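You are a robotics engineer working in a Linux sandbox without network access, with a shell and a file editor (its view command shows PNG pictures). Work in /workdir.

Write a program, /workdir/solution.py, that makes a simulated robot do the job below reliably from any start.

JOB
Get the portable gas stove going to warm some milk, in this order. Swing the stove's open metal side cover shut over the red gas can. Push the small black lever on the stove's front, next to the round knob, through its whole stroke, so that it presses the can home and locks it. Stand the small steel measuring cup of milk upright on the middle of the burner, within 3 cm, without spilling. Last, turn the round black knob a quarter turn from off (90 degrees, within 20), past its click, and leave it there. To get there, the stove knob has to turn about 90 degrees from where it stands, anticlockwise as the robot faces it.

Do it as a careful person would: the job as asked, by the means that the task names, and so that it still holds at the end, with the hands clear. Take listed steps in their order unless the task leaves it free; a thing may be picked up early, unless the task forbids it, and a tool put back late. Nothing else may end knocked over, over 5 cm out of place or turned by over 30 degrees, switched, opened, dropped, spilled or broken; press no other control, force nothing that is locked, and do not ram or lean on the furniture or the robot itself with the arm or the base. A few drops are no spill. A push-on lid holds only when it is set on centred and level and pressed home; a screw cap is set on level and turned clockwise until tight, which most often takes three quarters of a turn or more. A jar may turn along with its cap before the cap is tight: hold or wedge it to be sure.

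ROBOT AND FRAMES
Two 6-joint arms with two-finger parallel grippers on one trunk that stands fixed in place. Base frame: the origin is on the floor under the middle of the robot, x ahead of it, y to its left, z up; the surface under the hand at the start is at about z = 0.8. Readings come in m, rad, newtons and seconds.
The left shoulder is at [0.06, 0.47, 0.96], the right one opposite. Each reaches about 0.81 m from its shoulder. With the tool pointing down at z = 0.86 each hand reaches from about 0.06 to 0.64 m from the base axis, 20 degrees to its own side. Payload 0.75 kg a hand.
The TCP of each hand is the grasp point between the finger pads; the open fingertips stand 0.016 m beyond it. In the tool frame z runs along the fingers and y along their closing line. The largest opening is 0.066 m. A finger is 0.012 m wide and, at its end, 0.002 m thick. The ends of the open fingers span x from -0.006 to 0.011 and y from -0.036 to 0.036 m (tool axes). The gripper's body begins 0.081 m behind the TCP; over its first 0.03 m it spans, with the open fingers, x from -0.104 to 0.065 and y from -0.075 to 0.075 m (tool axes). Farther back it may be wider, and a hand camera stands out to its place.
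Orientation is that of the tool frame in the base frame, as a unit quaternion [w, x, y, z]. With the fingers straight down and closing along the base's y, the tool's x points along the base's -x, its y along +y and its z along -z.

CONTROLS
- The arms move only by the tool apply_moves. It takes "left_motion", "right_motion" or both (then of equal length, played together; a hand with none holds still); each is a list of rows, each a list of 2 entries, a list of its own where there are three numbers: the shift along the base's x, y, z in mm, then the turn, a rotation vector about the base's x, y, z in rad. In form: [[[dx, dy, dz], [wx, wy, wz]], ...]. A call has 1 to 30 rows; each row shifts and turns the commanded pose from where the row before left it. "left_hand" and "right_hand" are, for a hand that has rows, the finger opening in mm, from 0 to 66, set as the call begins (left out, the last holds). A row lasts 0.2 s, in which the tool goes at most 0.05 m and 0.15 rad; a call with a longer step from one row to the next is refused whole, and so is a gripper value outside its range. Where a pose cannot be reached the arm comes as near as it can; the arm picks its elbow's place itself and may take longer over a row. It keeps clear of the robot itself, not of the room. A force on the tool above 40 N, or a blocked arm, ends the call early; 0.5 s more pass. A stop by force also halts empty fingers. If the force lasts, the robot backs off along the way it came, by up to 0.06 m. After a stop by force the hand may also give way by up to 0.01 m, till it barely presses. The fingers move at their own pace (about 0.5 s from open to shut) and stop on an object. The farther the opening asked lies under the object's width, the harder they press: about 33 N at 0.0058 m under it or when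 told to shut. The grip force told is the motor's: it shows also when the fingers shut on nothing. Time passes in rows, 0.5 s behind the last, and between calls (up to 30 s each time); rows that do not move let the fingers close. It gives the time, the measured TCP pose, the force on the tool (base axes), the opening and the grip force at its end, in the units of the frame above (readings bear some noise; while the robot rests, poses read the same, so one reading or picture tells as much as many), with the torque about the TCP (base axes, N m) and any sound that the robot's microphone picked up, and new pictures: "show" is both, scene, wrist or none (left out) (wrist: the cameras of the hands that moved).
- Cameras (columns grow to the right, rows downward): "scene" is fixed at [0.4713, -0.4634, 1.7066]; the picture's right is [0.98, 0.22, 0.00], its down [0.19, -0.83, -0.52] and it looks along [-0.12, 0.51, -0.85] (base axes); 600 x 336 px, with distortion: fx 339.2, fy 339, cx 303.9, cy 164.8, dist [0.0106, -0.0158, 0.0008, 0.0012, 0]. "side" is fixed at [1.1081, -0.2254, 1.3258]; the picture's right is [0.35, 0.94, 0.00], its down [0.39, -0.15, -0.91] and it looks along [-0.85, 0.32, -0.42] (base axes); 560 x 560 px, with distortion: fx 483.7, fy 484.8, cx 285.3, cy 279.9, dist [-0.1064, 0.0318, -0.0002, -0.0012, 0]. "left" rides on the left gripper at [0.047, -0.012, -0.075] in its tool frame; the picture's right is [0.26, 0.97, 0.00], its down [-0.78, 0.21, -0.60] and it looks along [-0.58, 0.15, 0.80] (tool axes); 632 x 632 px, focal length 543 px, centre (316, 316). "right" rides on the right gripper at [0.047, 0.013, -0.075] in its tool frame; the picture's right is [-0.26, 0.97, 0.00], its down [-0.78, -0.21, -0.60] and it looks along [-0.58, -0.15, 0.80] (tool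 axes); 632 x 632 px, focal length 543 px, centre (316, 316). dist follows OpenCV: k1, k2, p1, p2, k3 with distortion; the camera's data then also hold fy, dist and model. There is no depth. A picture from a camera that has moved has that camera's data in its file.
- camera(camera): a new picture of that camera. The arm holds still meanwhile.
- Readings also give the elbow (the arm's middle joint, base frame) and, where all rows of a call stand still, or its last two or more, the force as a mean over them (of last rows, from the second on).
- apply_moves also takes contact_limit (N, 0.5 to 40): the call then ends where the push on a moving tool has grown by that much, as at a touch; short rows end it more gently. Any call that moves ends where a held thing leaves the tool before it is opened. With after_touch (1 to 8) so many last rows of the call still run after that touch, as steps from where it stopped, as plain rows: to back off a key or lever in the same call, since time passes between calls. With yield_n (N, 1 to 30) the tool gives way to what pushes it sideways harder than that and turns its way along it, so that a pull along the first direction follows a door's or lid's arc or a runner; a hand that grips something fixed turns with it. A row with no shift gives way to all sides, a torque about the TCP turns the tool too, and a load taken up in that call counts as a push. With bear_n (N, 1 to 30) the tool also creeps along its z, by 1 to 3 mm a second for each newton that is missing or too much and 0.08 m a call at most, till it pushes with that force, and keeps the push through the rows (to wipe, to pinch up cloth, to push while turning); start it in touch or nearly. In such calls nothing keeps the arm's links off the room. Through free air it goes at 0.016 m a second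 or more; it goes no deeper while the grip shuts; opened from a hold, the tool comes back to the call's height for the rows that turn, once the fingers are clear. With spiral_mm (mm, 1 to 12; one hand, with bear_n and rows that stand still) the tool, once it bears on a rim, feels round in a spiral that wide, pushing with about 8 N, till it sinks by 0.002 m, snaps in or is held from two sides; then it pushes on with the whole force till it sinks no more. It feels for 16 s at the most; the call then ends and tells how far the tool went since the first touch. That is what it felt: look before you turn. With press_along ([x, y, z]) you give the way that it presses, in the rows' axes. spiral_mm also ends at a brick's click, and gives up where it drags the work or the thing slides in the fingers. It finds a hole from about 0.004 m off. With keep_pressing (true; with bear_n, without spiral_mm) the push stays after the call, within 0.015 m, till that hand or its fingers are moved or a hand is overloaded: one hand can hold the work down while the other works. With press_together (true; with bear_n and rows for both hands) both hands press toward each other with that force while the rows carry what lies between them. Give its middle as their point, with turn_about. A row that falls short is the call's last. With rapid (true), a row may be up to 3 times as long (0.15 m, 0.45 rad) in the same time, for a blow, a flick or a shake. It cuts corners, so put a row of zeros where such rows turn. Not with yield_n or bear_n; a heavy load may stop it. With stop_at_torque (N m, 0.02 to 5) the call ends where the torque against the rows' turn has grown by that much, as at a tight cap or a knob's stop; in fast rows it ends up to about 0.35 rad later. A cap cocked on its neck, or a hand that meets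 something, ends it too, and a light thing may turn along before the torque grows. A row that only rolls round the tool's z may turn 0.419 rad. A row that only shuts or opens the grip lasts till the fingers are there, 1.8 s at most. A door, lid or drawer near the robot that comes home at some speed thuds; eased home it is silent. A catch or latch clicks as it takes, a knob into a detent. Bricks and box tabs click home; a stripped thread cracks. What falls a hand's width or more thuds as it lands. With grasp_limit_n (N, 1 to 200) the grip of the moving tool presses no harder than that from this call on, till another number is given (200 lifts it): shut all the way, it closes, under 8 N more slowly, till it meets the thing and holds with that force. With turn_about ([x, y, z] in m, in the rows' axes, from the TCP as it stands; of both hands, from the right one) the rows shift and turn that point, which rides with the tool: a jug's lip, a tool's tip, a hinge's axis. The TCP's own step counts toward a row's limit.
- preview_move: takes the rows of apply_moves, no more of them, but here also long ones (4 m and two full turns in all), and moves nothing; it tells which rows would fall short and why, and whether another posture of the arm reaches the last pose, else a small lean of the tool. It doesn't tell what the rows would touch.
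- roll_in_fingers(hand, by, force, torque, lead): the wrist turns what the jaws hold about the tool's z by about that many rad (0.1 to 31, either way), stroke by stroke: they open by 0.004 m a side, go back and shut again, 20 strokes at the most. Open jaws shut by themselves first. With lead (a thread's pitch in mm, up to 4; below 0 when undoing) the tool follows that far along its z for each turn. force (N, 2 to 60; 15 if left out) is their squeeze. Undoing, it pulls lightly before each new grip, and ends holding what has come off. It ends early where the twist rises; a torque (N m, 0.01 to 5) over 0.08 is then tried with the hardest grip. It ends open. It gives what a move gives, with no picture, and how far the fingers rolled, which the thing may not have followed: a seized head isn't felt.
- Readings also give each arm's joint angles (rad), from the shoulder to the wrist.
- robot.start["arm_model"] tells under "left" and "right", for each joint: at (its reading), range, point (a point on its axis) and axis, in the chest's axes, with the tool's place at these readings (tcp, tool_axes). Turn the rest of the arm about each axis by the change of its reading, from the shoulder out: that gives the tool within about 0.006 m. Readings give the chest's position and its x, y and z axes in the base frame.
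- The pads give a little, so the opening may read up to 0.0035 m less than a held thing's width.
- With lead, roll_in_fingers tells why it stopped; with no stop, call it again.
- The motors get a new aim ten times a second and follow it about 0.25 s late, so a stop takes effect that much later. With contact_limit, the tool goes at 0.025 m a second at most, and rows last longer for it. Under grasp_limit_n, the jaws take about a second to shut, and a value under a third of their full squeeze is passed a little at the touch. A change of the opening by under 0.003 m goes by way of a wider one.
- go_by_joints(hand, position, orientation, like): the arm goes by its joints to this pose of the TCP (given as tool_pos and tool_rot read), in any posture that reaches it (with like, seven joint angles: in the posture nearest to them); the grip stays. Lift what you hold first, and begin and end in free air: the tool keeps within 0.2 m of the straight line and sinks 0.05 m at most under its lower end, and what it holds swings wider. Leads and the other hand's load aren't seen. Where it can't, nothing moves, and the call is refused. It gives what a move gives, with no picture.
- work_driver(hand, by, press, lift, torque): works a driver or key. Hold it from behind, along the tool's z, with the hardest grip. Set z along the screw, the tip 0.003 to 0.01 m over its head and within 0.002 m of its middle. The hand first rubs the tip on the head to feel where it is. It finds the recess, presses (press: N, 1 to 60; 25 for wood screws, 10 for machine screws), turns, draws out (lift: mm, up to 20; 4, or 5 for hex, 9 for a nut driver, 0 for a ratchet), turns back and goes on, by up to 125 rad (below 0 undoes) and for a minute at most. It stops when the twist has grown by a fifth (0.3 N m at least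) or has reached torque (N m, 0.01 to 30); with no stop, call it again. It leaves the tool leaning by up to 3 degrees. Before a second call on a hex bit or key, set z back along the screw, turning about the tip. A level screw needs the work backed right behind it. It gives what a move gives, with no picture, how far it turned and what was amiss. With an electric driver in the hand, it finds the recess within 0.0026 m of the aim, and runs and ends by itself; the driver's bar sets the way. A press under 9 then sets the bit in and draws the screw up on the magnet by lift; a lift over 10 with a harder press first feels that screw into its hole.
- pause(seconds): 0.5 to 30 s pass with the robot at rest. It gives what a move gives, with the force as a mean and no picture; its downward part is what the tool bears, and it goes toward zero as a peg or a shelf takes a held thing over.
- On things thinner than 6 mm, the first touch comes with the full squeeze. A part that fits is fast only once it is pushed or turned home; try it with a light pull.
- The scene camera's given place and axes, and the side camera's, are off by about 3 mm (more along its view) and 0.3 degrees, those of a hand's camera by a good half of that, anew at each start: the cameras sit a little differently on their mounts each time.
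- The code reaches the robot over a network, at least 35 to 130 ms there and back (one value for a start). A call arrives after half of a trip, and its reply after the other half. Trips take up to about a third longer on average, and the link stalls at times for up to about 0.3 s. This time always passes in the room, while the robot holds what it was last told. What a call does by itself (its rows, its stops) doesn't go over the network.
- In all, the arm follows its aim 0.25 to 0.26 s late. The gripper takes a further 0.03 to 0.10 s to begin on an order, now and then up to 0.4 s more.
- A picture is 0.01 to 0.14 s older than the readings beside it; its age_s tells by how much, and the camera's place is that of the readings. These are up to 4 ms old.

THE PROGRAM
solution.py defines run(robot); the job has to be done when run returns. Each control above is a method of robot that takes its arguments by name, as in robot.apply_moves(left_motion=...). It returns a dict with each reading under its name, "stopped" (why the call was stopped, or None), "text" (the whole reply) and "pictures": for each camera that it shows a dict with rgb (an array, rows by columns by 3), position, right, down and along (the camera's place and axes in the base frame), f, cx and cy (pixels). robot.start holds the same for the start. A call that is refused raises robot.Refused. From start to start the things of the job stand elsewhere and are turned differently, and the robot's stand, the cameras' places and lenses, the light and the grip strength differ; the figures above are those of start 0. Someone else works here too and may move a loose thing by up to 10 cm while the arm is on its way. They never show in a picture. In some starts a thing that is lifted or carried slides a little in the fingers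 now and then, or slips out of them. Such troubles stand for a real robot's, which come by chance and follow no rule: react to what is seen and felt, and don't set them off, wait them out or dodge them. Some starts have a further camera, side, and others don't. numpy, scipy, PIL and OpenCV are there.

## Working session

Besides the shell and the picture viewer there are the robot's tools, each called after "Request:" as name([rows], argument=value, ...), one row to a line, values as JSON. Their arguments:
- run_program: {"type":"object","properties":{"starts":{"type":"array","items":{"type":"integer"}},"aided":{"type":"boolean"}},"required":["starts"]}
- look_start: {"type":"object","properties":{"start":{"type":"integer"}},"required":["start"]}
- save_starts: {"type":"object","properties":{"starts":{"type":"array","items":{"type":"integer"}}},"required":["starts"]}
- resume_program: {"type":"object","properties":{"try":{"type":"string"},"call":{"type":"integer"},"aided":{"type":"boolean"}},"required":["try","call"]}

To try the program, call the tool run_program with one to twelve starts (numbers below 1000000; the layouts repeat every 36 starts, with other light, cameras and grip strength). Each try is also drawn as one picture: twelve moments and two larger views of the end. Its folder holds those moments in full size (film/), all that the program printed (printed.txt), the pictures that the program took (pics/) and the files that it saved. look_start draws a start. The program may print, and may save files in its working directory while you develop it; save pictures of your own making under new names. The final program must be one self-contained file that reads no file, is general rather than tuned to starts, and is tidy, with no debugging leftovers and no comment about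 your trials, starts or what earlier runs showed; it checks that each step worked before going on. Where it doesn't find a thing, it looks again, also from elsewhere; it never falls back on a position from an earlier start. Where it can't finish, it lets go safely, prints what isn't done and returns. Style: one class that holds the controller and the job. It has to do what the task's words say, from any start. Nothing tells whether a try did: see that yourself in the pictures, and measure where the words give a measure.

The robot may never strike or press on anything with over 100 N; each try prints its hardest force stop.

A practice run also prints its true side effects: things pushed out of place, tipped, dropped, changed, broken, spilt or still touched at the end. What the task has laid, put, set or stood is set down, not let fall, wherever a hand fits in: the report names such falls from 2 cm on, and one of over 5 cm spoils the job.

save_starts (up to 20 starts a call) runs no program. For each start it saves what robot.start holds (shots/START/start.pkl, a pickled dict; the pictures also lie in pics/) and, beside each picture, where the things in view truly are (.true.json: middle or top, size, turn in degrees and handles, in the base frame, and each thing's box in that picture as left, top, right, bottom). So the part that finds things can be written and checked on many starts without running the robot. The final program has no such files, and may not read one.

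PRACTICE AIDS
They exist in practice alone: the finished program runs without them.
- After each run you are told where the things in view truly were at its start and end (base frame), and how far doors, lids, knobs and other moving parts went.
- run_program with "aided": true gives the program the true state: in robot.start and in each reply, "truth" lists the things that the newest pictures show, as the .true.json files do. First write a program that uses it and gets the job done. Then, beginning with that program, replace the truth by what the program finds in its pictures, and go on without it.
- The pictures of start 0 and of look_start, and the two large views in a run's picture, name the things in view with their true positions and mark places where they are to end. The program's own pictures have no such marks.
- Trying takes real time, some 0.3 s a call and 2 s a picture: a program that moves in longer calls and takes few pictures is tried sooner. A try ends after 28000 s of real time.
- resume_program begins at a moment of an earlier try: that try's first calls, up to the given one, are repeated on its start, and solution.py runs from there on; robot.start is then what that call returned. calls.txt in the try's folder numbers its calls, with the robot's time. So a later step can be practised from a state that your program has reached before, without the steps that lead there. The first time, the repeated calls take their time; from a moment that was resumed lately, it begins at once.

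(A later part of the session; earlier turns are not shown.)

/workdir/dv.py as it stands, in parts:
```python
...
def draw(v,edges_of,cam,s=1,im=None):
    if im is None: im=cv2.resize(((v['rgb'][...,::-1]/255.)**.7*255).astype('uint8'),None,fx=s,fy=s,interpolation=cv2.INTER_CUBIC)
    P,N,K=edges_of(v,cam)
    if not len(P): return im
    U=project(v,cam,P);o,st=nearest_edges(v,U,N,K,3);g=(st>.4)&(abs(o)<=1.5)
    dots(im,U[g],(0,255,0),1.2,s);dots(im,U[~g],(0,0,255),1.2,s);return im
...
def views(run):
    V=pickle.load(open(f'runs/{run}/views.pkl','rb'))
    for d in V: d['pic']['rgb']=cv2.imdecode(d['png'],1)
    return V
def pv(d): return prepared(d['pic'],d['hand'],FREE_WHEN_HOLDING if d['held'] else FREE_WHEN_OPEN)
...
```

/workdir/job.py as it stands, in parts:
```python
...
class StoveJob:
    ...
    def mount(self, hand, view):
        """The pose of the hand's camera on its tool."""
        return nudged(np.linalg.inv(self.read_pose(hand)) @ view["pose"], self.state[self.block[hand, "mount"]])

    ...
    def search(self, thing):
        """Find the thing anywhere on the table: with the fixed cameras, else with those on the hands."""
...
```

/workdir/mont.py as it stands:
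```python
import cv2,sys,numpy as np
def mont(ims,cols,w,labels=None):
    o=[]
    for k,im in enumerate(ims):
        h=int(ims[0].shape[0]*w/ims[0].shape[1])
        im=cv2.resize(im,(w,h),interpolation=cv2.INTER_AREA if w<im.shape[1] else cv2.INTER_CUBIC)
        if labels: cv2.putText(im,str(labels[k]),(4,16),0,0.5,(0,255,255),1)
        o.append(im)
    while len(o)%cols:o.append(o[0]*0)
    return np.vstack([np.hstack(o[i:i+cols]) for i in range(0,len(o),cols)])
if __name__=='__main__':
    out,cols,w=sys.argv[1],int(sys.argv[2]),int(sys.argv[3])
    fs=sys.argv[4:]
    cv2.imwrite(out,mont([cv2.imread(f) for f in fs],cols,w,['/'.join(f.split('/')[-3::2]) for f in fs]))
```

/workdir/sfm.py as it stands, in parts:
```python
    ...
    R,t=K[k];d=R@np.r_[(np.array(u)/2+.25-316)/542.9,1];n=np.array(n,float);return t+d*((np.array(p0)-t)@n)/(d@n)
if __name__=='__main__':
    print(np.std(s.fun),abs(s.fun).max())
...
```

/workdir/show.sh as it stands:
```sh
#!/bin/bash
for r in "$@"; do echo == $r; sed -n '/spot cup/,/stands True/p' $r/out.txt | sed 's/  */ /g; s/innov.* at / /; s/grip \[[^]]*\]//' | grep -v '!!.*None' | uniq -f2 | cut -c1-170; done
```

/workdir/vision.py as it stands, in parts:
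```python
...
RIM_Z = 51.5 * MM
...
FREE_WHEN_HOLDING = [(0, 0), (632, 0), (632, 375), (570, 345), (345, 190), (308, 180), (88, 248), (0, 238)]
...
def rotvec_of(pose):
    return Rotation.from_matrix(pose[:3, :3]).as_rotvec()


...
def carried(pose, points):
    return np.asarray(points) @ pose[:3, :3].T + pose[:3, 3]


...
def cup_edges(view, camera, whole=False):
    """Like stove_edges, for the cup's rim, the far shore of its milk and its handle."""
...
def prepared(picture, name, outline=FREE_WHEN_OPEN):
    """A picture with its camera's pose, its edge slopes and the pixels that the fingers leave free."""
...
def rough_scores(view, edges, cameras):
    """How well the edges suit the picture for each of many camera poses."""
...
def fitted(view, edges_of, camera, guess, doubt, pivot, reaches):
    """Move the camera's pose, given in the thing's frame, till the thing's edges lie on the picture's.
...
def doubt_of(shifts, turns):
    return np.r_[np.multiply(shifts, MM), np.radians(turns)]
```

View /workdir/v/a.png

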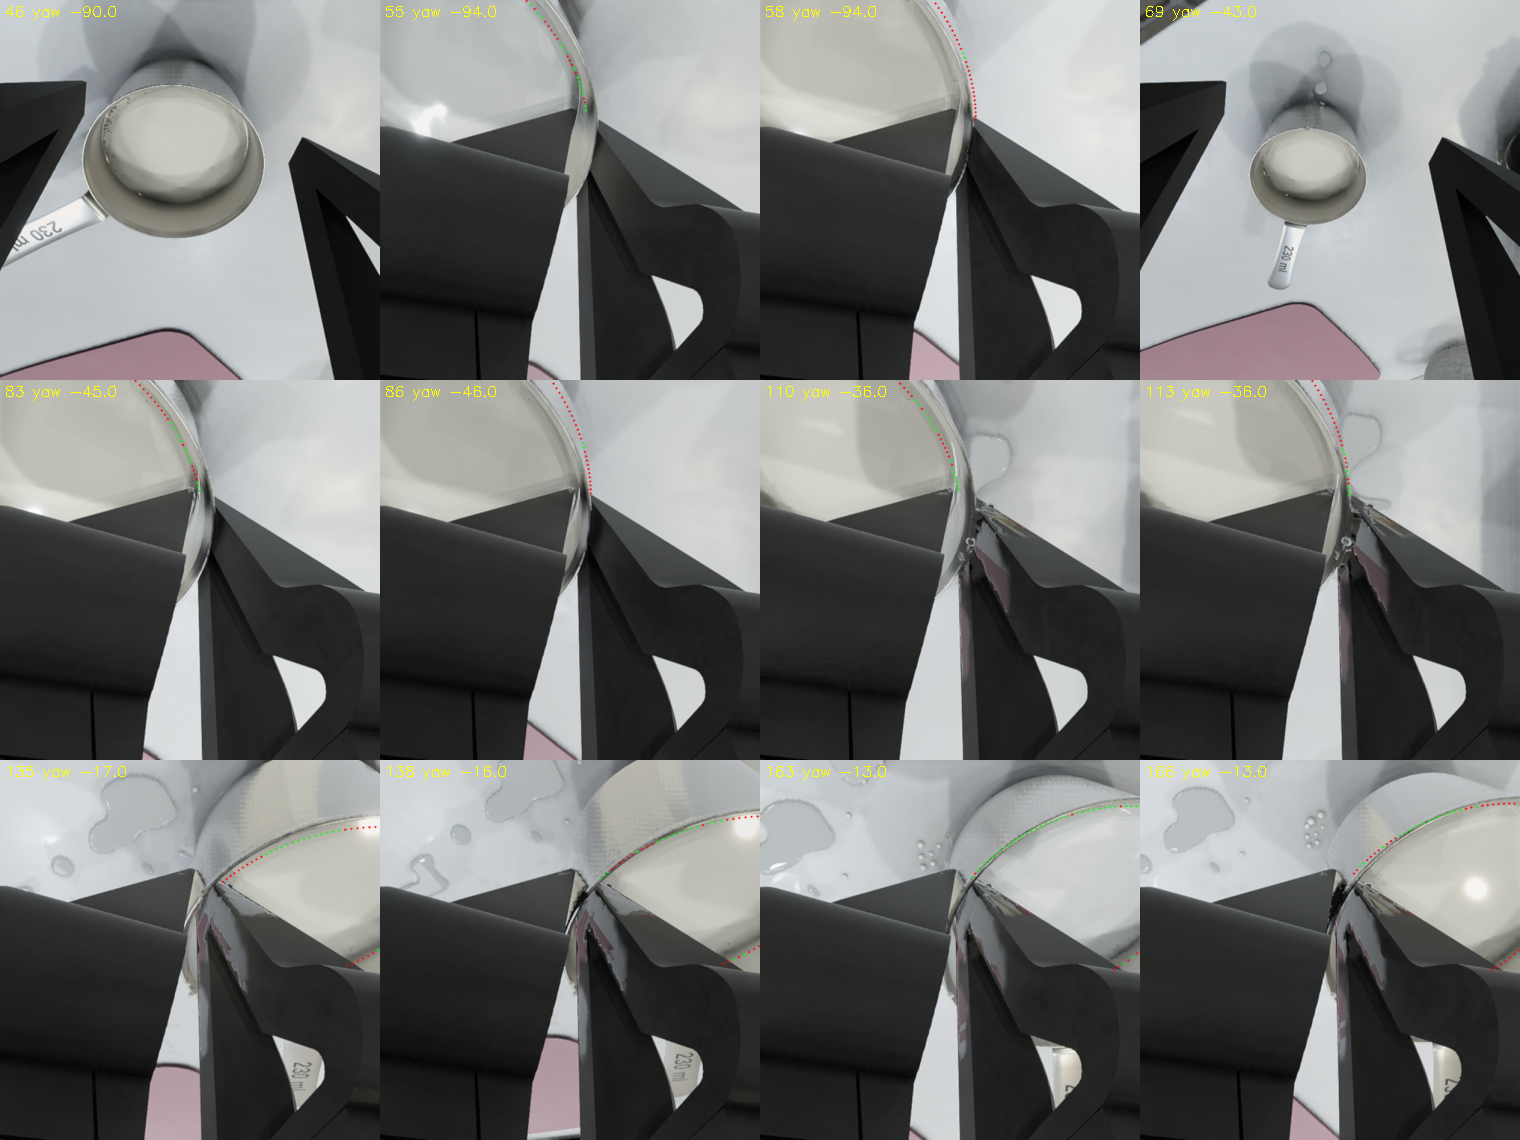

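```bash
cd /workdir; cat > sum.py <<'E'
import sys,re
for r in sys.argv[1:]:
    L=open(r+'/out.txt').read().split('\n'); print('==',r); on=False; row=''
    for l in L:
        l=re.sub(r'\[ +','[',re.sub(' +',' ',l))
        if 'spot cup' in l: on=True
        if 'Setback' in l or 'Not done' in l or 'Error' in l or 'spot' in l and 'False True' not in l or 'thud' in l: row+='\n   '+l[:130]+'\n'
        if not on: continue
        if 'close cup' in l: row+='\n  %s w%s:'%(l.split()[0],l.split()[4])
        m=re.search(r'held (\w)\w+ (\S+).*slide (\S+)(?: err \[(\S+) (\S+) (\S+?) ?\].*tilt (\d+))?',l)
        if m: row+=' %s s%s'%m.group(1,3)+('/z%s/t%s'%m.group(6,7) if m.group(6) else '')
        m=re.search(r'touch \[(\S+) (\S+) (\S+?) ?\]',l)
        if m: row+=' |%s'%m.group(3)
        if 'release' in l: row+=' '+l.split(' ',2)[2]
        if 'stands' in l: row+=' '+l.split(' ',2)[2]; on='True' not in l
    print(row.strip('\n'))
E
python sum.py runs/013_*
```

```text
== runs/013_start109
  51 w3.6: r s4.0/z7.1/t4 r s5.0/z7./t4 |1.4 |1.8 |-0.3 |0.8 |3.5
  86 w2.8: l s2.5/z0.6/t1 l s2.0/z-0.1/t1 l s0.5/z0.7/t1 l s0.0/z2./t1 |1.2 |1.1 |0.7 |1.1 stands True [0.5 -2.2 1.8] 0.5
== runs/013_start110
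  54 w2.8: l s17.0/z7.7/t4 |0.7 |3.1 |5.3
   69 t97 spot cup True True [0.3356 -0.0143 0.8 ]

  82 w3.6: l s17.0/z2.5/t5 |2.6 |3.6 |4.3 |5.4
  109 w3.9: l s19.5/z4.5/t5 |-0.6 |3.7 |5.2
   124 t155 spot cup True True [0.3638 -0.0075 0.8 ]

  134 w3.3: l s2.0/z5./t3
   Setback: the left hand was stopped: stopped in row 1 (left hand): the held thing left the tool; the commanded pose is now the meas

  162 w2.4: l s0.0/z3.7/t4 l s0.0/z2.7/t5 l s0.0/z2.6/t5 l s0.0/z1.6/t5 |-1.8 |-1.8 |-1.9 |0.4 stands True [-2.3 -4.9 0.9] 0.0
== runs/013_start111
  55 w3.4: l s0.0/z5.1/t4 l s0.0/z4.9/t4 l s18.5/z5.8/t4 |0.3 |-2.1 |-2.2 |-3.8 |-1.7 |-1.2 |-2.2 |1.2
  92 w2.7: l s4.0/z25./t9 l s9.0/z26.7/t10 l s1.0/z26.8/t11 l s16.5/z33.4/t11 |5.5 stands True [-4.8 6.5 2.9] 0.4
== runs/013_start112
   5 t6 spot stove False False False

  53 w4.1: r s1.0/z5./t4 r s2.0/z5.7/t4 |-0.4 |-0. |0.5 |1.7
  82 w3.4: l s2.0/z3.2/t2 l s3.0/z3.4/t2 l s4.0/z3.8/t2 l s4.0/z6.4/t2 |-2.8 |-1.6 |-2.6 |-0.5 |1.1 stands True [1.7 -3.5 1.9] 0.8
== runs/013_start113
  57 w3.9: l s2.5/z0.5/t0 l s4.5/z-0.2/t1 l s4.5/z0.2/t1 l s4.5/z-1.7/t1 |0.1 |-3.1 |-1.2 |-2.7 |-1.5 stands True [-2.6 1.8 2.2] 0.8
== runs/013_start114
  58 w3.7: l s3.0/z10.6/t8 l s7.5/z9.3/t8 l s7.0/z9.1/t8 l s6.0/z10.9/t8 |0.3 |0.7 |0.7 |2.1 |4.1 stands True [0.2 6.2 3.3] 0.2
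== runs/013_start115
  51 w3.0: l s0.5/z4./t2 l s0.0/z3.4/t2 l s0.0/z4.1/t2 l s1.0/z3.5/t3 |1. |1.6 |1.6 |2.2 stands True [1. 1. 3.1] 0.7
== runs/013_start117
  58 w4.0: r s2.5/z6.1/t4 r s3.5/z7.9/t4 |-3. |-3.7 |-3.7 |-3.1 |-0.1
  87 w3.6: l s2.0/z-2.7/t1 l s2.5/z-2.8/t1 l s1.5/z-2.5/t1 l s1.5/z-1.7/t2 |1.3 |4.7 |5.7 stands True [1.6 -7.2 2. ] 0.5
== runs/013_start120
   42 t71 spot cup True True [0.4544 0.0248 0.8 ]

   Setback: the left hand does not get where it should

  72 w3.9: l s2.0/z1.7/t2 l s9.5/z35.2/t9 |2.8 |4.6 |5.3
  97 w2.9: l s1.0/z-0.6/t0 l s2.0/z-0.9/t0 l s0.5/z-0.9/t0 l s0.5/z0.6/t0 |-2.5 |-2.1 |-2.9 |0. stands True [3.1 -5.3 0.6] 1.0
== runs/013_start122
  54 w4.0: r s4.0/z5.2/t3 r s4.5/z7./t3 |3. |0.9 |0.4 |2.5 |3.1
  89 w3.1: l s2.0/z4.2/t2 l s0.0/z4.2/t3 l s2.0/z4.4/t3 l s2.5/z4.5/t3 |-0.2 |0.2 |-0.3 |1.4 stands True [1.7 -3.3 1.8] 0.8
== runs/013_start129
   44 t71 spot cup True True [0.4373 0.0961 0.8 ]

  57 w3.6: l s0.0/z5./t4 l s0.0/z5.5/t5 l s18.5/z5.4/t5 |0.5 |0.6 |1.2 |1.3 |0.6 |0.5 |0.9 |1.3
  92 w3.9: l s19.5/z4.6/t4 l s17.5/z3./t5 |1. |1.8 |2.2 |2.2 |2.2 |2. |2.4 |2. stands True [4.4 -0.2 2.5] 0.4
== runs/013_start131
   40 t57 spot cup False False False

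  53 w3.3: r s0.5/z2.7/t3 r s0.5/z1.1/t2 |-4.2 |-3.5 |-2.3 |-0.2
  85 w2.9: l s1.5/z0.6/t1 l s3.5/z-0.2/t1 l s8.5/z1.1/t2 l s9.5/z1./t2 |1. |2.5 |0.9 |1.5 |0.3 |-0.1 stands True [3.2 -3.4 2. ] 1.0
```

```bash
cd /workdir && f(){ sed 's/  */ /g; s/innov.* at / /' | cut -c1-150; }; sed -n '/spot cup/,/^97 /p' runs/013_start120/out.txt | f; echo; sed -n '/^92 /,/stands/p' runs/013_start111/out.txt | f; echo; grep held runs/013_start114/out.txt | f; head -3 runs/013_start112/out.txt | f; grep -A2 '^40 ' runs/013_start131/out.txt | f; python - <<'E'
from dv import *
ims=[];lab=[]
for run,lo,hi in (('013_start111',90,110),('013_start120',40,82)):
  for d in views(run):
    if lo<d['n']<hi:
        v=pv(d)
        if d['held']: im=draw(v,cup_edges,np.linalg.inv(d['tool']@d['grip']['cup'])@d['cam'])
        else: im=draw(v,cup_edges,d['fit']['cup'])
        t=d['T']['measuring cup']; ims.append(im); lab.append('%s %d tilt %s'%(run[-3:],d['n'],t['tilt']))
cv2.imwrite('v/a.png',mont(ims[:15],5,300,lab))
E
```

```text
39 t57 spot cup False True [0.4668 0.017 0.8 ]
39 t57 plan left lean 20 [0.6072 0.2772 0.8849]
42 t71 spot cup True True [0.4544 0.0248 0.8 ]
42 t71 look cup left 0.86  [0.452 0.026 0.8 ] -91 err [ -7. -11.2 -0.4] [-0. -0. -0.8]
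48 t81 move left 5 0.006 [-16.2 15.6 -12.8] [ 0.5 -0.5 -0.3] [6.5, -3.7, -4.8]
Setback: the left hand does not get where it should
51 !! 83.4 None ['left hand out of reach, approached as far as the arm can: row 2 (row 2: the arm is stretched; short by 0.013 m and 0.0 rad)']
55 t88 move left 5 0.01 [-17.6 15.7 -19.1] [ 1. -0.3 -0.8] [4.5, -3.5, -3.6]
57 t90 plan left lean 20 [0.6068 0.2775 0.8853]
60 t96 look cup left 0.85  [0.452 0.027 0.799] -91 err [ -7.3 -11. -0.6] [-0. -0. -1.]
60 t96 plan left lean 20 [0.6066 0.2777 0.8854]
63 t98 look cup left 0.86  [0.451 0.027 0.799] -91 err [ -7.8 -10.3 -0.8] [-0. -0. -1.]
71 t107 move left 5 0.0015 [-0.9 0.1 -0.7] [-0. 0.1 0. ] [-2.1, 1.4, -8.1]
72 t108 close cup 3.9 27.8
75 t110 held left 3.9 [0.451 0.027 0.821] slide 2.0 err [-7.1 -8.7 1.7] [0.3 0.2 0.5] true tilt 2 foot 0.817
77 t112 held left 2.6 [0.459 0.034 0.831] slide 9.5 err [ -6. -10.4 35.2] [-0.3 -0.5 -5.6] true tilt 9 foot 0.791
79 t114 touch [0.3 0.3 2.8] [-0.3 0. 0.2] [1.1, -1.9, 6.6] 2.5999999999999996
80 t114 touch [1.3 0.2 4.6] [-0.3 -0.3 0.4] [4.1, -2.7, 7.6] 2.5999999999999996
81 t115 touch [ 0.5 -0.3 5.3] [-0.6 -0.5 0.4] [5.6, -3.0, 8.9] 2.4
85 t120 plan left lean 20 [0.6059 0.2781 0.8856]
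88 t123 look cup left 0.86  [0.455 0.034 0.8 ] -86 err [ -6.6 -10.2 -0.1] [-0. -0. -1.5]
88 t123 plan left lean 20 [0.6063 0.2788 0.8857]
90 t125 look cup left 0.86  [0.455 0.034 0.8 ] -86 err [-7. -9.9 -0.2] [-0. -0. -1.3]
96 t133 move left 4 0.0015 [ 0.1 -0.6 -1. ] [-0.2 0.1 -0.1] [1.0, -3.8, -7.4]
97 t134 close cup 2.9 27.7

92 t128 close cup 2.7 22.8
96 t132 held left 2.6 [0.475 0.093 0.831] slide 4.0 err [ 9.3 1.1 25. ] [-0.6 -0.4 4.6] true tilt 9 foot 0.799
98 t134 held left 2.6 [0.476 0.098 0.831] slide 9.0 err [ 8.6 0.8 26.7] [ 0. -0.5 5. ] true tilt 10 foot 0.797
100 t137 held left 2.6 [0.474 0.098 0.927] slide 1.0 err [ 9.5 0.1 26.8] [0.6 0.4 5.1] true tilt 11 foot 0.892
102 t142 held left 2.6 [0.568 0.345 0.922] slide 16.5 err [ 7.7 -0.8 33.4] [0.4 0.5 4.8] true tilt 11 foot 0.881
106 t145 touch [-0.9 -0.4 5.5] [-0.2 -0.4 -0. ] [-7.1, 2.3, 0.5] 2.5999999999999996
114 t155 look stove left 0.65  [0.556 0.301 0.801] 0 err [5.9 1.9 0.8] [0.1 0. 0.2]
114 t155 look cup left 0.84  [0.56 0.347 0.889] -109 err [ 3.1 -1.3 3.6] [-0.3 0.3 -0.3]
114 t155 stands True [-4.8 6.5 2.9] 0.4

62 t94 held left 3.3 [ 0.344 -0.084 0.826] slide 3.0 err [-1.7 -4.5 10.6] [ 0.5 -0.2 5.9] true tilt 8 foot 0.808
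65 t98 held left 3.3 [0.415 0.043 0.831] slide 7.5 err [-0.7 -5.1 9.3] [-0.2 -0.3 5.4] true tilt 8 foot 0.815
67 t101 held left 3.3 [0.417 0.045 0.928] slide 7.0 err [-1.5 -5.7 9.1] [-0.1 -0. 5.5] true tilt 8 foot 0.912
69 t106 held left 3.3 [0.556 0.289 0.931] slide 6.0 err [-0.1 -8.3 10.9] [ 0.2 -0.2 5.3] true tilt 8 foot 0.913
5 t6 spot stove False False False
6 t6 spot stove False True [0.5031 0.2442 0.8 ]
9 t25 look stove left 0.65  [0.503 0.24 0.8 ] 0 err [ 2.9 -10.5 0.1] [ 0. -0. 0.1]
40 t57 spot cup False False False
41 t57 spot cup False True [ 0.3227 -0.2064 0.8 ]
41 t57 plan right lean 10 [0.41 0. 0.8 ]
```

View /workdir/v/a.png

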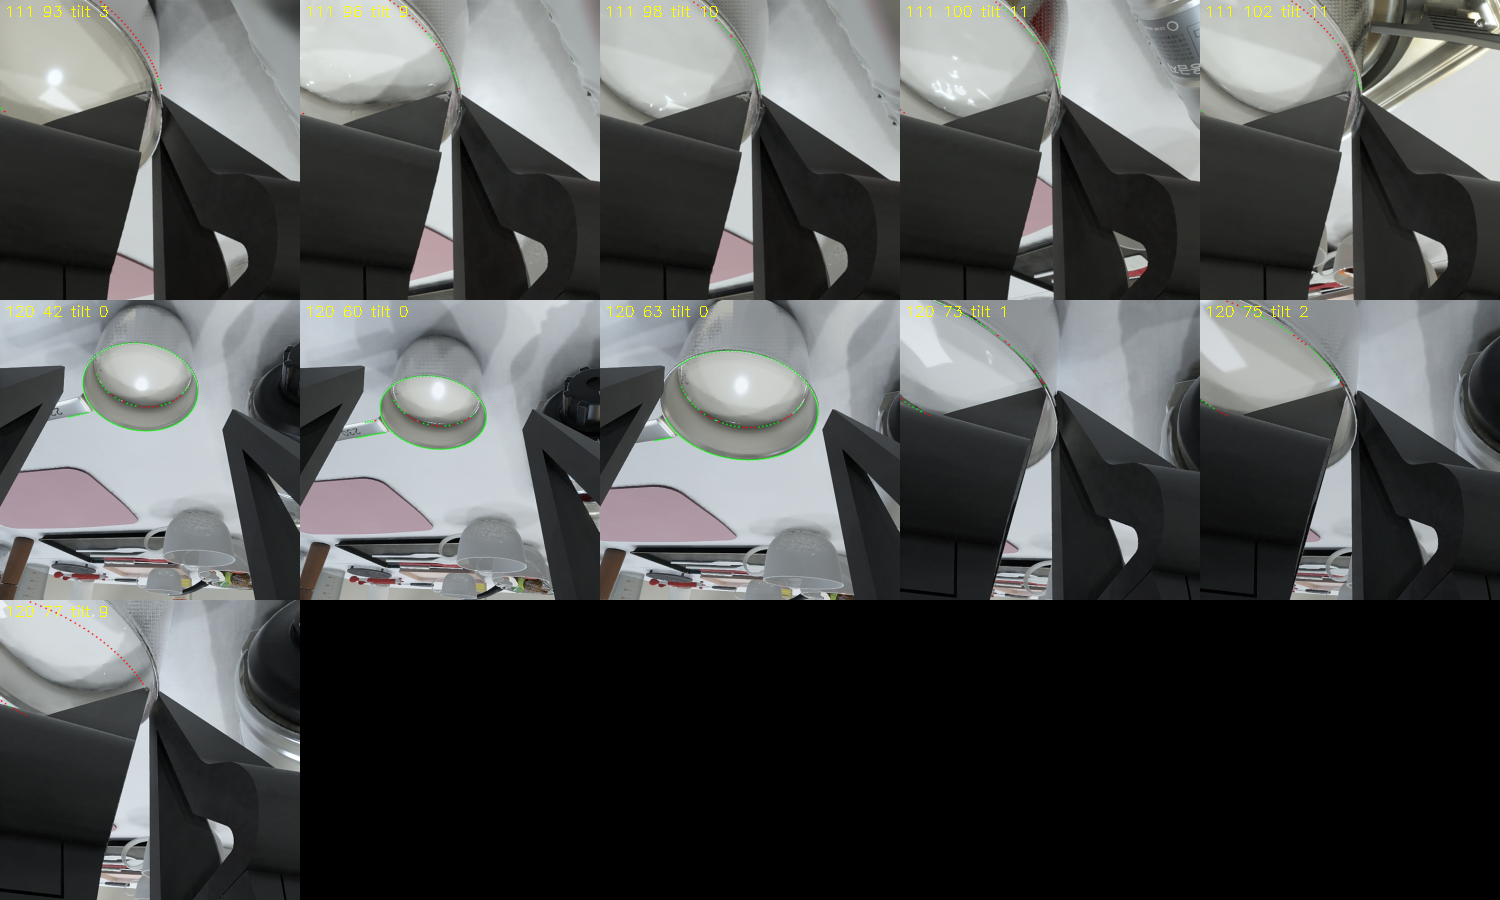

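```bash
cd /workdir && cat > t6.py <<'E'
from dv import *
ALL=[(0,0),(632,0),(632,632),(0,632)]
def hv(d):
    v=prepared(d['pic'],d['hand'],ALL)
    g=v['grey']; fr=prepared(d['pic'],d['hand'],FREE_WHEN_HOLDING)['free']
    dark=(g<1.8*np.median(g[fr==0])).astype('uint8')
    dark=cv2.morphologyEx(dark,cv2.MORPH_OPEN,np.ones((9,9),'uint8'))
    gapm=prepared(d['pic'],d['hand'],[(305,180),(350,180),(340,480),(225,480)])['free']
    v['free']=fr|(gapm&(1-cv2.dilate(dark,np.ones((9,9),'uint8'))))
    return v
def fit_in(view,mount,cup,spans):
    def edges_of(view,camera,whole=False):
        p,n,k=cup_edges(view,np.linalg.inv(cup)@camera,whole); return carried(cup,p),n,k
    steps=np.array(np.meshgrid(*spans)).reshape(6,-1).T*doubt_of([1]*3,[1]*3)
    moves=np.tile(np.eye(4),(len(steps),1,1)); moves[:,:3,:3]=Rotation.from_rotvec(steps[:,3:]).as_matrix(); moves[:,:3,3]=steps[:,:3]
    cams=np.linalg.inv(moves)@mount
    p,n,k=edges_of(view,mount,True); near=np.linalg.norm(p,axis=1)<.06
    sc=rough_scores(view,(p[near],n[near],k[near]),cams)
    doubt=np.maximum(np.ptp(steps,axis=0)/3,doubt_of([.5]*3,[1]*3))
    f=fitted(view,edges_of,cams[np.argmax(sc)],mount,doubt,np.zeros(3),(8,4))
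    return f.score,mount@np.linalg.inv(f.camera)
if __name__=='__main__':
  ims=[];lab=[]
  for run in sys.argv[1:]:
    run=run.split('/')[-1];prev=None
    for d in views(run):
        if d['held']:
            v=hv(d); m=np.linalg.inv(d['tool'])@d['cam']
            if not prev:
                s,mv=fit_in(v,m,d['grip']['cup'],([0],np.arange(-5,5.1,.5),[0],[0],[0],np.arange(-15,15.1,1))); cup=mv@d['grip']['cup']; now=cup
                print('\n',run[-3:],d['n'],d['hand'][0],'%.2f y%.1f tw%.0f'%(s,mv[1,3]*1000,np.degrees(rotvec_of(mv))[2]),end=': ')
            else:
                s,mv=fit_in(v,m,cup,([0],[0],np.arange(0,23,1.5),np.arange(-10,11,2.5),np.arange(-10,11,2.5),np.arange(-4,4.1,1))); now=mv@cup
                print('%.1f(%.2f %d,%d,%d)'%(mv[2,3]*1000,s,*np.degrees(rotvec_of(mv))),end=' ')
            im=draw(v,cup_edges,np.linalg.inv(now)@m); im[v['free']==0]//=2; ims.append(im[:460,40:500]); lab.append('%s %d %.0f'%(run[-3:],d['n'],mv[2,3]*1000))
        prev=d['held']
  for i in range(0,len(ims),28): cv2.imwrite('v/a%d.png'%(i//28),mont(ims[i:i+28],7,240,lab[i:i+28]))
E
time python t6.py runs/013_* runs/012_*
```

```text
 109 52 r 0.81 y1.8 tw-6: 2.2(0.68 -8,0,0) 3.2(0.66 -8,-1,0) 
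 109 87 l 0.72 y-0.6 tw0: -0.6(0.70 0,0,1) -0.9(0.73 0,0,1) -1.1(0.75 0,0,1) -0.9(0.74 0,1,0) 
 110 55 l 0.50 y-5.1 tw4: -1.0(0.56 0,0,0) 
 110 83 l 0.43 y-3.8 tw2: 0.7(0.50 0,1,0) 
 110 110 l 0.43 y-3.9 tw4: -0.8(0.50 3,3,0) 
 110 135 l 0.66 y-0.6 tw-3: 2.2(0.50 8,3,-1) 
 110 163 l 0.72 y2.0 tw-3: 3.1(0.71 6,4,0) 3.3(0.73 6,4,0) 3.7(0.71 7,4,1) 1.8(0.52 7,7,0) 
 111 56 l 0.74 y0.3 tw9: 0.0(0.71 0,1,0) -0.2(0.73 0,1,0) 0.9(0.74 1,0,-1) 
 111 93 l 0.73 y0.6 tw-4: 10.4(0.59 3,6,-1) 12.5(0.62 0,6,0) 11.1(0.43 -4,11,0) 20.1(0.75 -1,4,-1) 
 112 54 r 0.76 y3.2 tw-1: -0.4(0.67 -6,0,0) 0.9(0.67 -10,1,0) 
 112 83 l 0.69 y1.2 tw0: 2.2(0.71 -3,0,0) 2.7(0.78 -3,-2,0) 1.0(0.81 -3,-1,0) 1.4(0.64 -9,-1,0) 
 113 58 l 0.66 y4.1 tw3: 10.3(0.45 -7,12,2) 0.6(0.63 -2,0,2) 7.1(0.55 -6,8,2) 1.5(0.64 -3,0,1) 
 114 59 l 0.64 y-2.1 tw-3: -2.9(0.67 -4,-2,2) -1.9(0.68 -5,-4,1) -0.7(0.74 -4,-3,1) -2.9(0.69 -4,-2,2) 
 115 52 l 0.70 y1.6 tw-1: 1.0(0.61 -7,0,0) 1.4(0.66 -6,0,0) 2.1(0.65 -7,1,0) 1.2(0.62 -11,0,0) 
 117 59 r 0.85 y1.6 tw-1: 3.0(0.70 -10,1,0) 2.9(0.66 -10,0,0) 
 117 88 l 0.71 y1.8 tw2: 8.8(0.56 -2,7,0) 9.5(0.54 -7,8,0) 10.3(0.61 -6,8,0) 8.1(0.68 -2,7,1) 
 120 73 l 0.77 y-0.1 tw-0: -0.6(0.78 -1,0,1) 15.8(0.47 4,-2,7) 
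 120 98 l 0.78 y0.5 tw1: -0.8(0.75 0,0,1) -0.7(0.78 0,0,1) -1.0(0.77 0,0,0) 0.4(0.79 0,0,0) 
 122 55 r 0.80 y2.4 tw1: 1.5(0.64 -9,0,1) 0.4(0.65 -7,0,2) 
 122 90 l 0.73 y-0.1 tw-2: 0.7(0.66 -2,1,0) 0.9(0.66 -4,0,0) 0.1(0.62 -8,2,1) 0.6(0.47 0,4,-1) 
 129 58 l 0.72 y1.9 tw-0: 1.7(0.73 0,-2,-1) 0.4(0.75 -1,0,0) 0.6(0.75 1,0,-1) 
 129 93 l 0.77 y1.4 tw2: 0.8(0.79 3,-2,0) 2.0(0.70 3,-1,-2) 
 131 54 r 0.73 y0.9 tw12: 2.9(0.67 -8,0,-1) 3.1(0.65 -9,0,-1) 
 131 86 l 0.61 y2.2 tw2: 11.2(0.51 0,12,-1) 11.2(0.58 -1,11,0) -2.0(0.55 -6,0,0) 1.1(0.76 -4,-2,0) 
 103 60 r 0.74 y-2.3 tw-7: 2.1(0.64 -9,0,0) 1.8(0.54 -8,0,0) 1.8(0.59 -8,0,0) 2.0(0.63 -7,0,-2) 
 103 90 l 0.69 y0.5 tw-2: 5.7(0.48 -7,6,0) 2.7(0.67 -10,0,0) 4.3(0.60 -6,7,1) 6.2(0.53 -7,8,1) 3.2(0.69 -5,-2,-1) 1.4(0.76 0,-2,-1) 
 107 55 l 0.79 y0.1 tw0: -1.8(0.75 -7,-1,0) 1.2(0.74 3,-1,0) -0.3(0.77 1,0,0) -0.3(0.79 -4,0,0) 1.0(0.74 2,-2,0) -1.5(0.78 0,-2,1) 
real	0m19.996s
user	0m19.743s
sys	0m0.425s
```

View /workdir/v/a0.png

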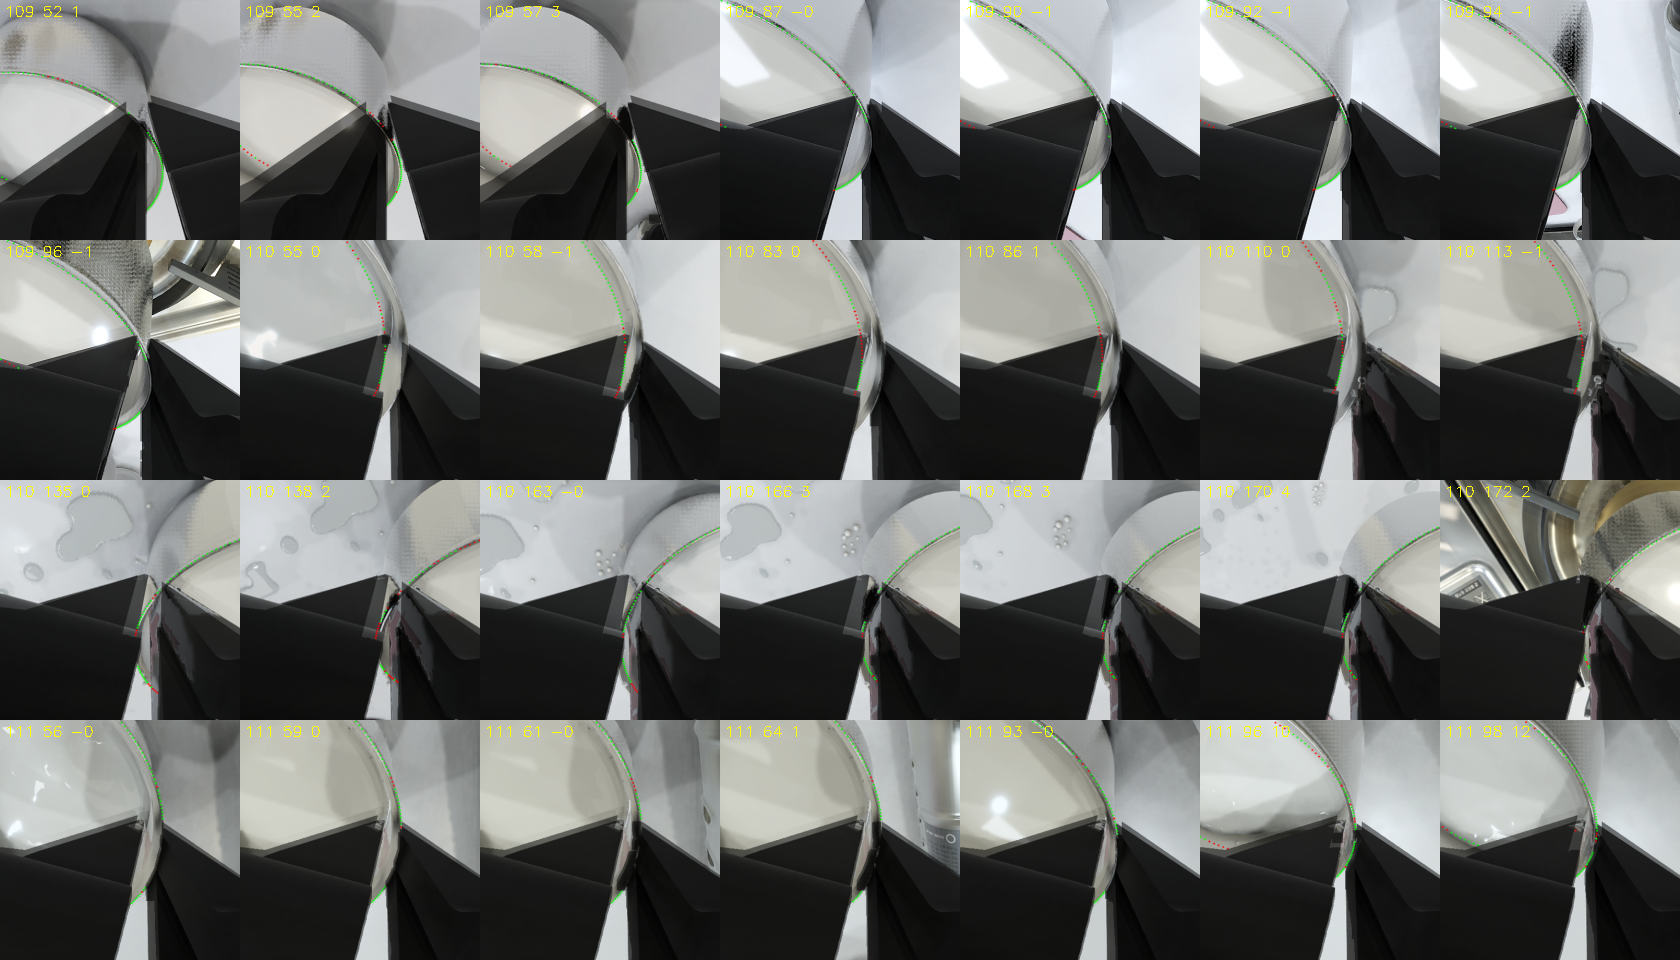

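```bash
cd /workdir && cat > t6.py <<'E'
from dv import *
HOLD=[(0,0),(632,0),(632,330),(350,190),(340,480),(225,480),(300,190),(0,260)]
def hv(d):
    v=prepared(d['pic'],d['hand'],HOLD); g=v['grey']
    dark=(g<1.8*np.median(g[v['free']==0])).astype('uint8')
    v['free']&=1-cv2.dilate(cv2.erode(dark,np.ones((11,11),'uint8')),np.ones((21,21),'uint8'))
    return v
def fit_in(view,mount,cup,spans,doubt,W=3):
    steps=np.array(np.meshgrid(*spans)).reshape(6,-1).T
    prior=((steps/doubt)**2).sum(1)
    steps=steps*doubt_of([1]*3,[1]*3)
    moves=np.tile(np.eye(4),(len(steps),1,1)); moves[:,:3,:3]=Rotation.from_rotvec(steps[:,3:]).as_matrix(); moves[:,:3,3]=steps[:,:3]
    cams=np.linalg.inv(moves@cup)@mount
    p,n,k=cup_edges(view,np.linalg.inv(cup)@mount,True); q=carried(cup,p); near=(abs(q[:,1])<.03)&(p[:,2]==RIM_Z)
    a=near&(q[:,0]>.005); b=near&(q[:,0]<-.005)&(abs(q[:,1])<.012)
    sa,sb=(rough_scores(view,(p[i],n[i],k[i]),cams) for i in(a,b))
    i=np.argmax(sa+W*sb-.01*prior)
    return (sa[i],sb[i]),moves[i]
if __name__=='__main__':
  ims=[];lab=[]
  for run in sys.argv[1:]:
    run=run.split('/')[-1];prev=None
    for d in views(run):
        if d['held']:
            v=hv(d); m=np.linalg.inv(d['tool'])@d['cam']
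            if not prev:
                s,mv=fit_in(v,m,d['grip']['cup'],([0],np.arange(-5,5.1,.5),[-2,0,2],[0],[0],np.arange(-15,15.1,1)),[1,2,2,1,1,7],1); cup=mv@d['grip']['cup']; now=cup
                print('\n',run[-3:],d['n'],d['hand'][0],'%.2f %.2f y%.1f tw%.0f'%(*s,mv[1,3]*1000,np.degrees(rotvec_of(mv))[2]),end=': ')
            else:
                s,mv=fit_in(v,m,cup,([0],[0],np.arange(0,23,2),np.arange(-9,10,3),np.arange(-9,10,3),np.arange(-8,8.1,1)),[1,1,20,6,4,3],1); now=mv@cup
                print('%.0f(%.2f %.2f %d,%d,%d)'%(mv[2,3]*1000,*s,*np.degrees(rotvec_of(mv)).round()),end=' ')
            im=draw(v,cup_edges,np.linalg.inv(now)@m); im[v['free']==0]//=2; ims.append(im[:460,40:500]); lab.append('%s %d %.0f'%(run[-3:],d['n'],mv[2,3]*1000))
        prev=d['held']
  for i in range(0,len(ims),28): cv2.imwrite('v/a%d.png'%(i//28),mont(ims[i:i+28],7,240,lab[i:i+28]))
E
time python t6.py runs/013_* runs/012_*
```

```text
 109 52 r 0.20 0.30 y2.0 tw-6: 2(0.24 0.22 -6,0,1) 4(0.27 0.21 -9,0,0) 
 109 87 l 0.20 0.23 y-0.5 tw0: 2(0.24 0.22 -3,-3,-3) 2(0.20 0.20 -3,-3,-3) 2(0.19 0.21 -3,-3,-3) 0(0.13 0.21 -3,0,-1) 
 110 55 l 0.14 0.06 y1.5 tw3: 8(0.15 0.07 0,3,-2) 
 110 83 l 0.10 0.11 y3.0 tw0: 4(0.17 0.08 -3,-3,-2) 
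 110 110 l 0.12 0.10 y3.0 tw3: 2(0.12 0.08 0,0,-3) 
 110 135 l 0.27 0.11 y-1.0 tw-3: 2(0.22 0.15 6,3,-2) 
 110 163 l 0.23 0.11 y0.0 tw1: 0(0.19 0.12 9,0,1) 0(0.24 0.11 9,0,0) 0(0.23 0.11 9,0,0) 0(0.09 0.09 0,3,2) 
 111 56 l 0.13 0.08 y1.0 tw8: 2(0.15 0.12 0,-3,-2) 0(0.14 0.13 -6,0,0) 2(0.13 0.12 -3,-3,-3) 
 111 93 l 0.18 0.11 y1.0 tw-4: 16(0.19 0.10 3,3,-3) 18(0.17 0.10 -3,0,-3) 18(0.15 0.11 0,0,-4) 22(0.15 0.09 -9,3,-1) 
 112 54 r 0.24 0.28 y3.5 tw0: 2(0.27 0.21 -9,0,-1) 2(0.28 0.07 -9,0,-1) 
 112 83 l 0.18 0.17 y1.5 tw1: 4(0.20 0.16 -3,-3,-3) 4(0.16 0.15 0,-3,-3) 2(0.10 0.14 0,0,-1) 2(0.06 0.15 -3,0,-1) 
 113 58 l 0.19 0.10 y4.5 tw2: 6(0.23 0.07 -6,-3,-4) 2(0.16 0.10 -6,0,0) 2(0.19 0.08 -6,0,0) 2(0.15 0.07 -6,0,0) 
 114 59 l 0.22 0.21 y-1.5 tw-3: 0(0.26 0.19 -6,-3,1) 2(0.20 0.19 -9,-3,0) 2(0.17 0.18 -6,-3,0) 2(0.18 0.18 -9,-3,0) 
 115 52 l 0.19 0.23 y2.5 tw-2: 2(0.22 0.13 -3,-3,-2) 4(0.20 0.12 -3,-3,-3) 4(0.13 0.11 -6,0,-2) 4(0.09 0.13 -6,-3,-3) 
 117 59 r 0.20 0.30 y2.0 tw-1: 2(0.23 0.26 -9,0,-1) 2(0.22 0.22 -9,0,0) 
 117 88 l 0.19 0.04 y2.0 tw1: 16(0.24 0.09 -6,6,-3) 16(0.21 0.10 -6,6,-3) 16(0.19 0.12 -9,9,-2) 2(0.14 0.05 -3,-3,-3) 
 120 73 l 0.18 0.26 y0.5 tw-1: 2(0.22 0.25 -9,-3,-2) 22(0.27 0.12 -3,3,8) 
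 120 98 l 0.18 0.27 y1.5 tw-1: 2(0.21 0.21 -9,-3,-3) 2(0.20 0.20 -9,-3,-2) 0(0.19 0.18 -9,0,0) 0(0.15 0.19 -6,0,0) 
 122 55 r 0.14 0.37 y2.0 tw-2: 0(0.18 0.22 -9,0,3) 0(0.20 0.14 -9,0,4) 
 122 90 l 0.16 0.14 y0.5 tw-2: 2(0.18 0.13 -3,-3,-1) 4(0.18 0.12 0,-3,-3) 4(0.12 0.13 0,-3,-3) 2(0.09 0.13 -6,-3,-2) 
 129 58 l 0.12 0.17 y2.5 tw-2: 4(0.14 0.17 0,-3,-2) 4(0.13 0.17 0,-3,-2) 2(0.10 0.16 -3,0,-2) 
 129 93 l 0.13 0.15 y1.5 tw1: 0(0.11 0.16 0,0,-1) 0(0.09 0.16 0,3,0) 
 131 54 r 0.18 0.19 y1.0 tw11: 2(0.15 0.25 -9,0,-2) 2(0.18 0.14 -3,0,0) 
 131 86 l 0.17 0.04 y2.0 tw2: 0(0.17 0.06 0,-3,-1) 22(0.17 0.07 0,6,-3) 2(0.10 0.05 6,0,-1) 0(0.07 0.06 -6,-3,-2) 
 103 60 r 0.17 0.28 y-3.0 tw-7: 0(0.18 0.22 -6,-3,0) 2(0.27 0.15 -9,-3,0) 2(0.28 0.18 -6,-3,0) 0(0.19 0.23 -9,0,0) 
 103 90 l 0.19 0.12 y1.0 tw-2: 12(0.26 0.11 -9,6,-1) 4(0.15 0.10 -6,-3,-2) 4(0.11 0.08 -6,0,-1) 4(0.09 0.09 -6,0,-1) 4(0.09 0.08 -6,0,-1) 0(0.11 0.10 -6,0,-1) 
 107 55 l 0.13 0.14 y0.5 tw0: 0(0.17 0.16 -6,-3,-1) 2(0.15 0.16 3,-3,-1) 0(0.12 0.16 3,0,-1) 0(0.06 0.16 0,0,0) 0(0.07 0.09 3,-3,-2) 0(0.08 0.08 6,-3,0) 
real	0m14.281s
user	0m14.115s
sys	0m0.299s
```

```bash
cd /workdir && python - <<'E'
from t6 import *
ims=[];lab=[]
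for run,lo,hi in (('013_start117',87,96),('013_start131',85,94),('013_start110',54,59),('013_start111',92,99),('013_start120',72,78),('012_start103',89,94)):
  for d in views(run):
    if lo<d['n']<hi and d['held']:
        ims.append(d['pic']['rgb'][140:480,200:400,::-1].copy()); lab.append('%s %d'%(run[-3:],d['n']))
cv2.imwrite('v/a.png',mont(ims,9,180,lab))
E
```

```text
(no output)
```

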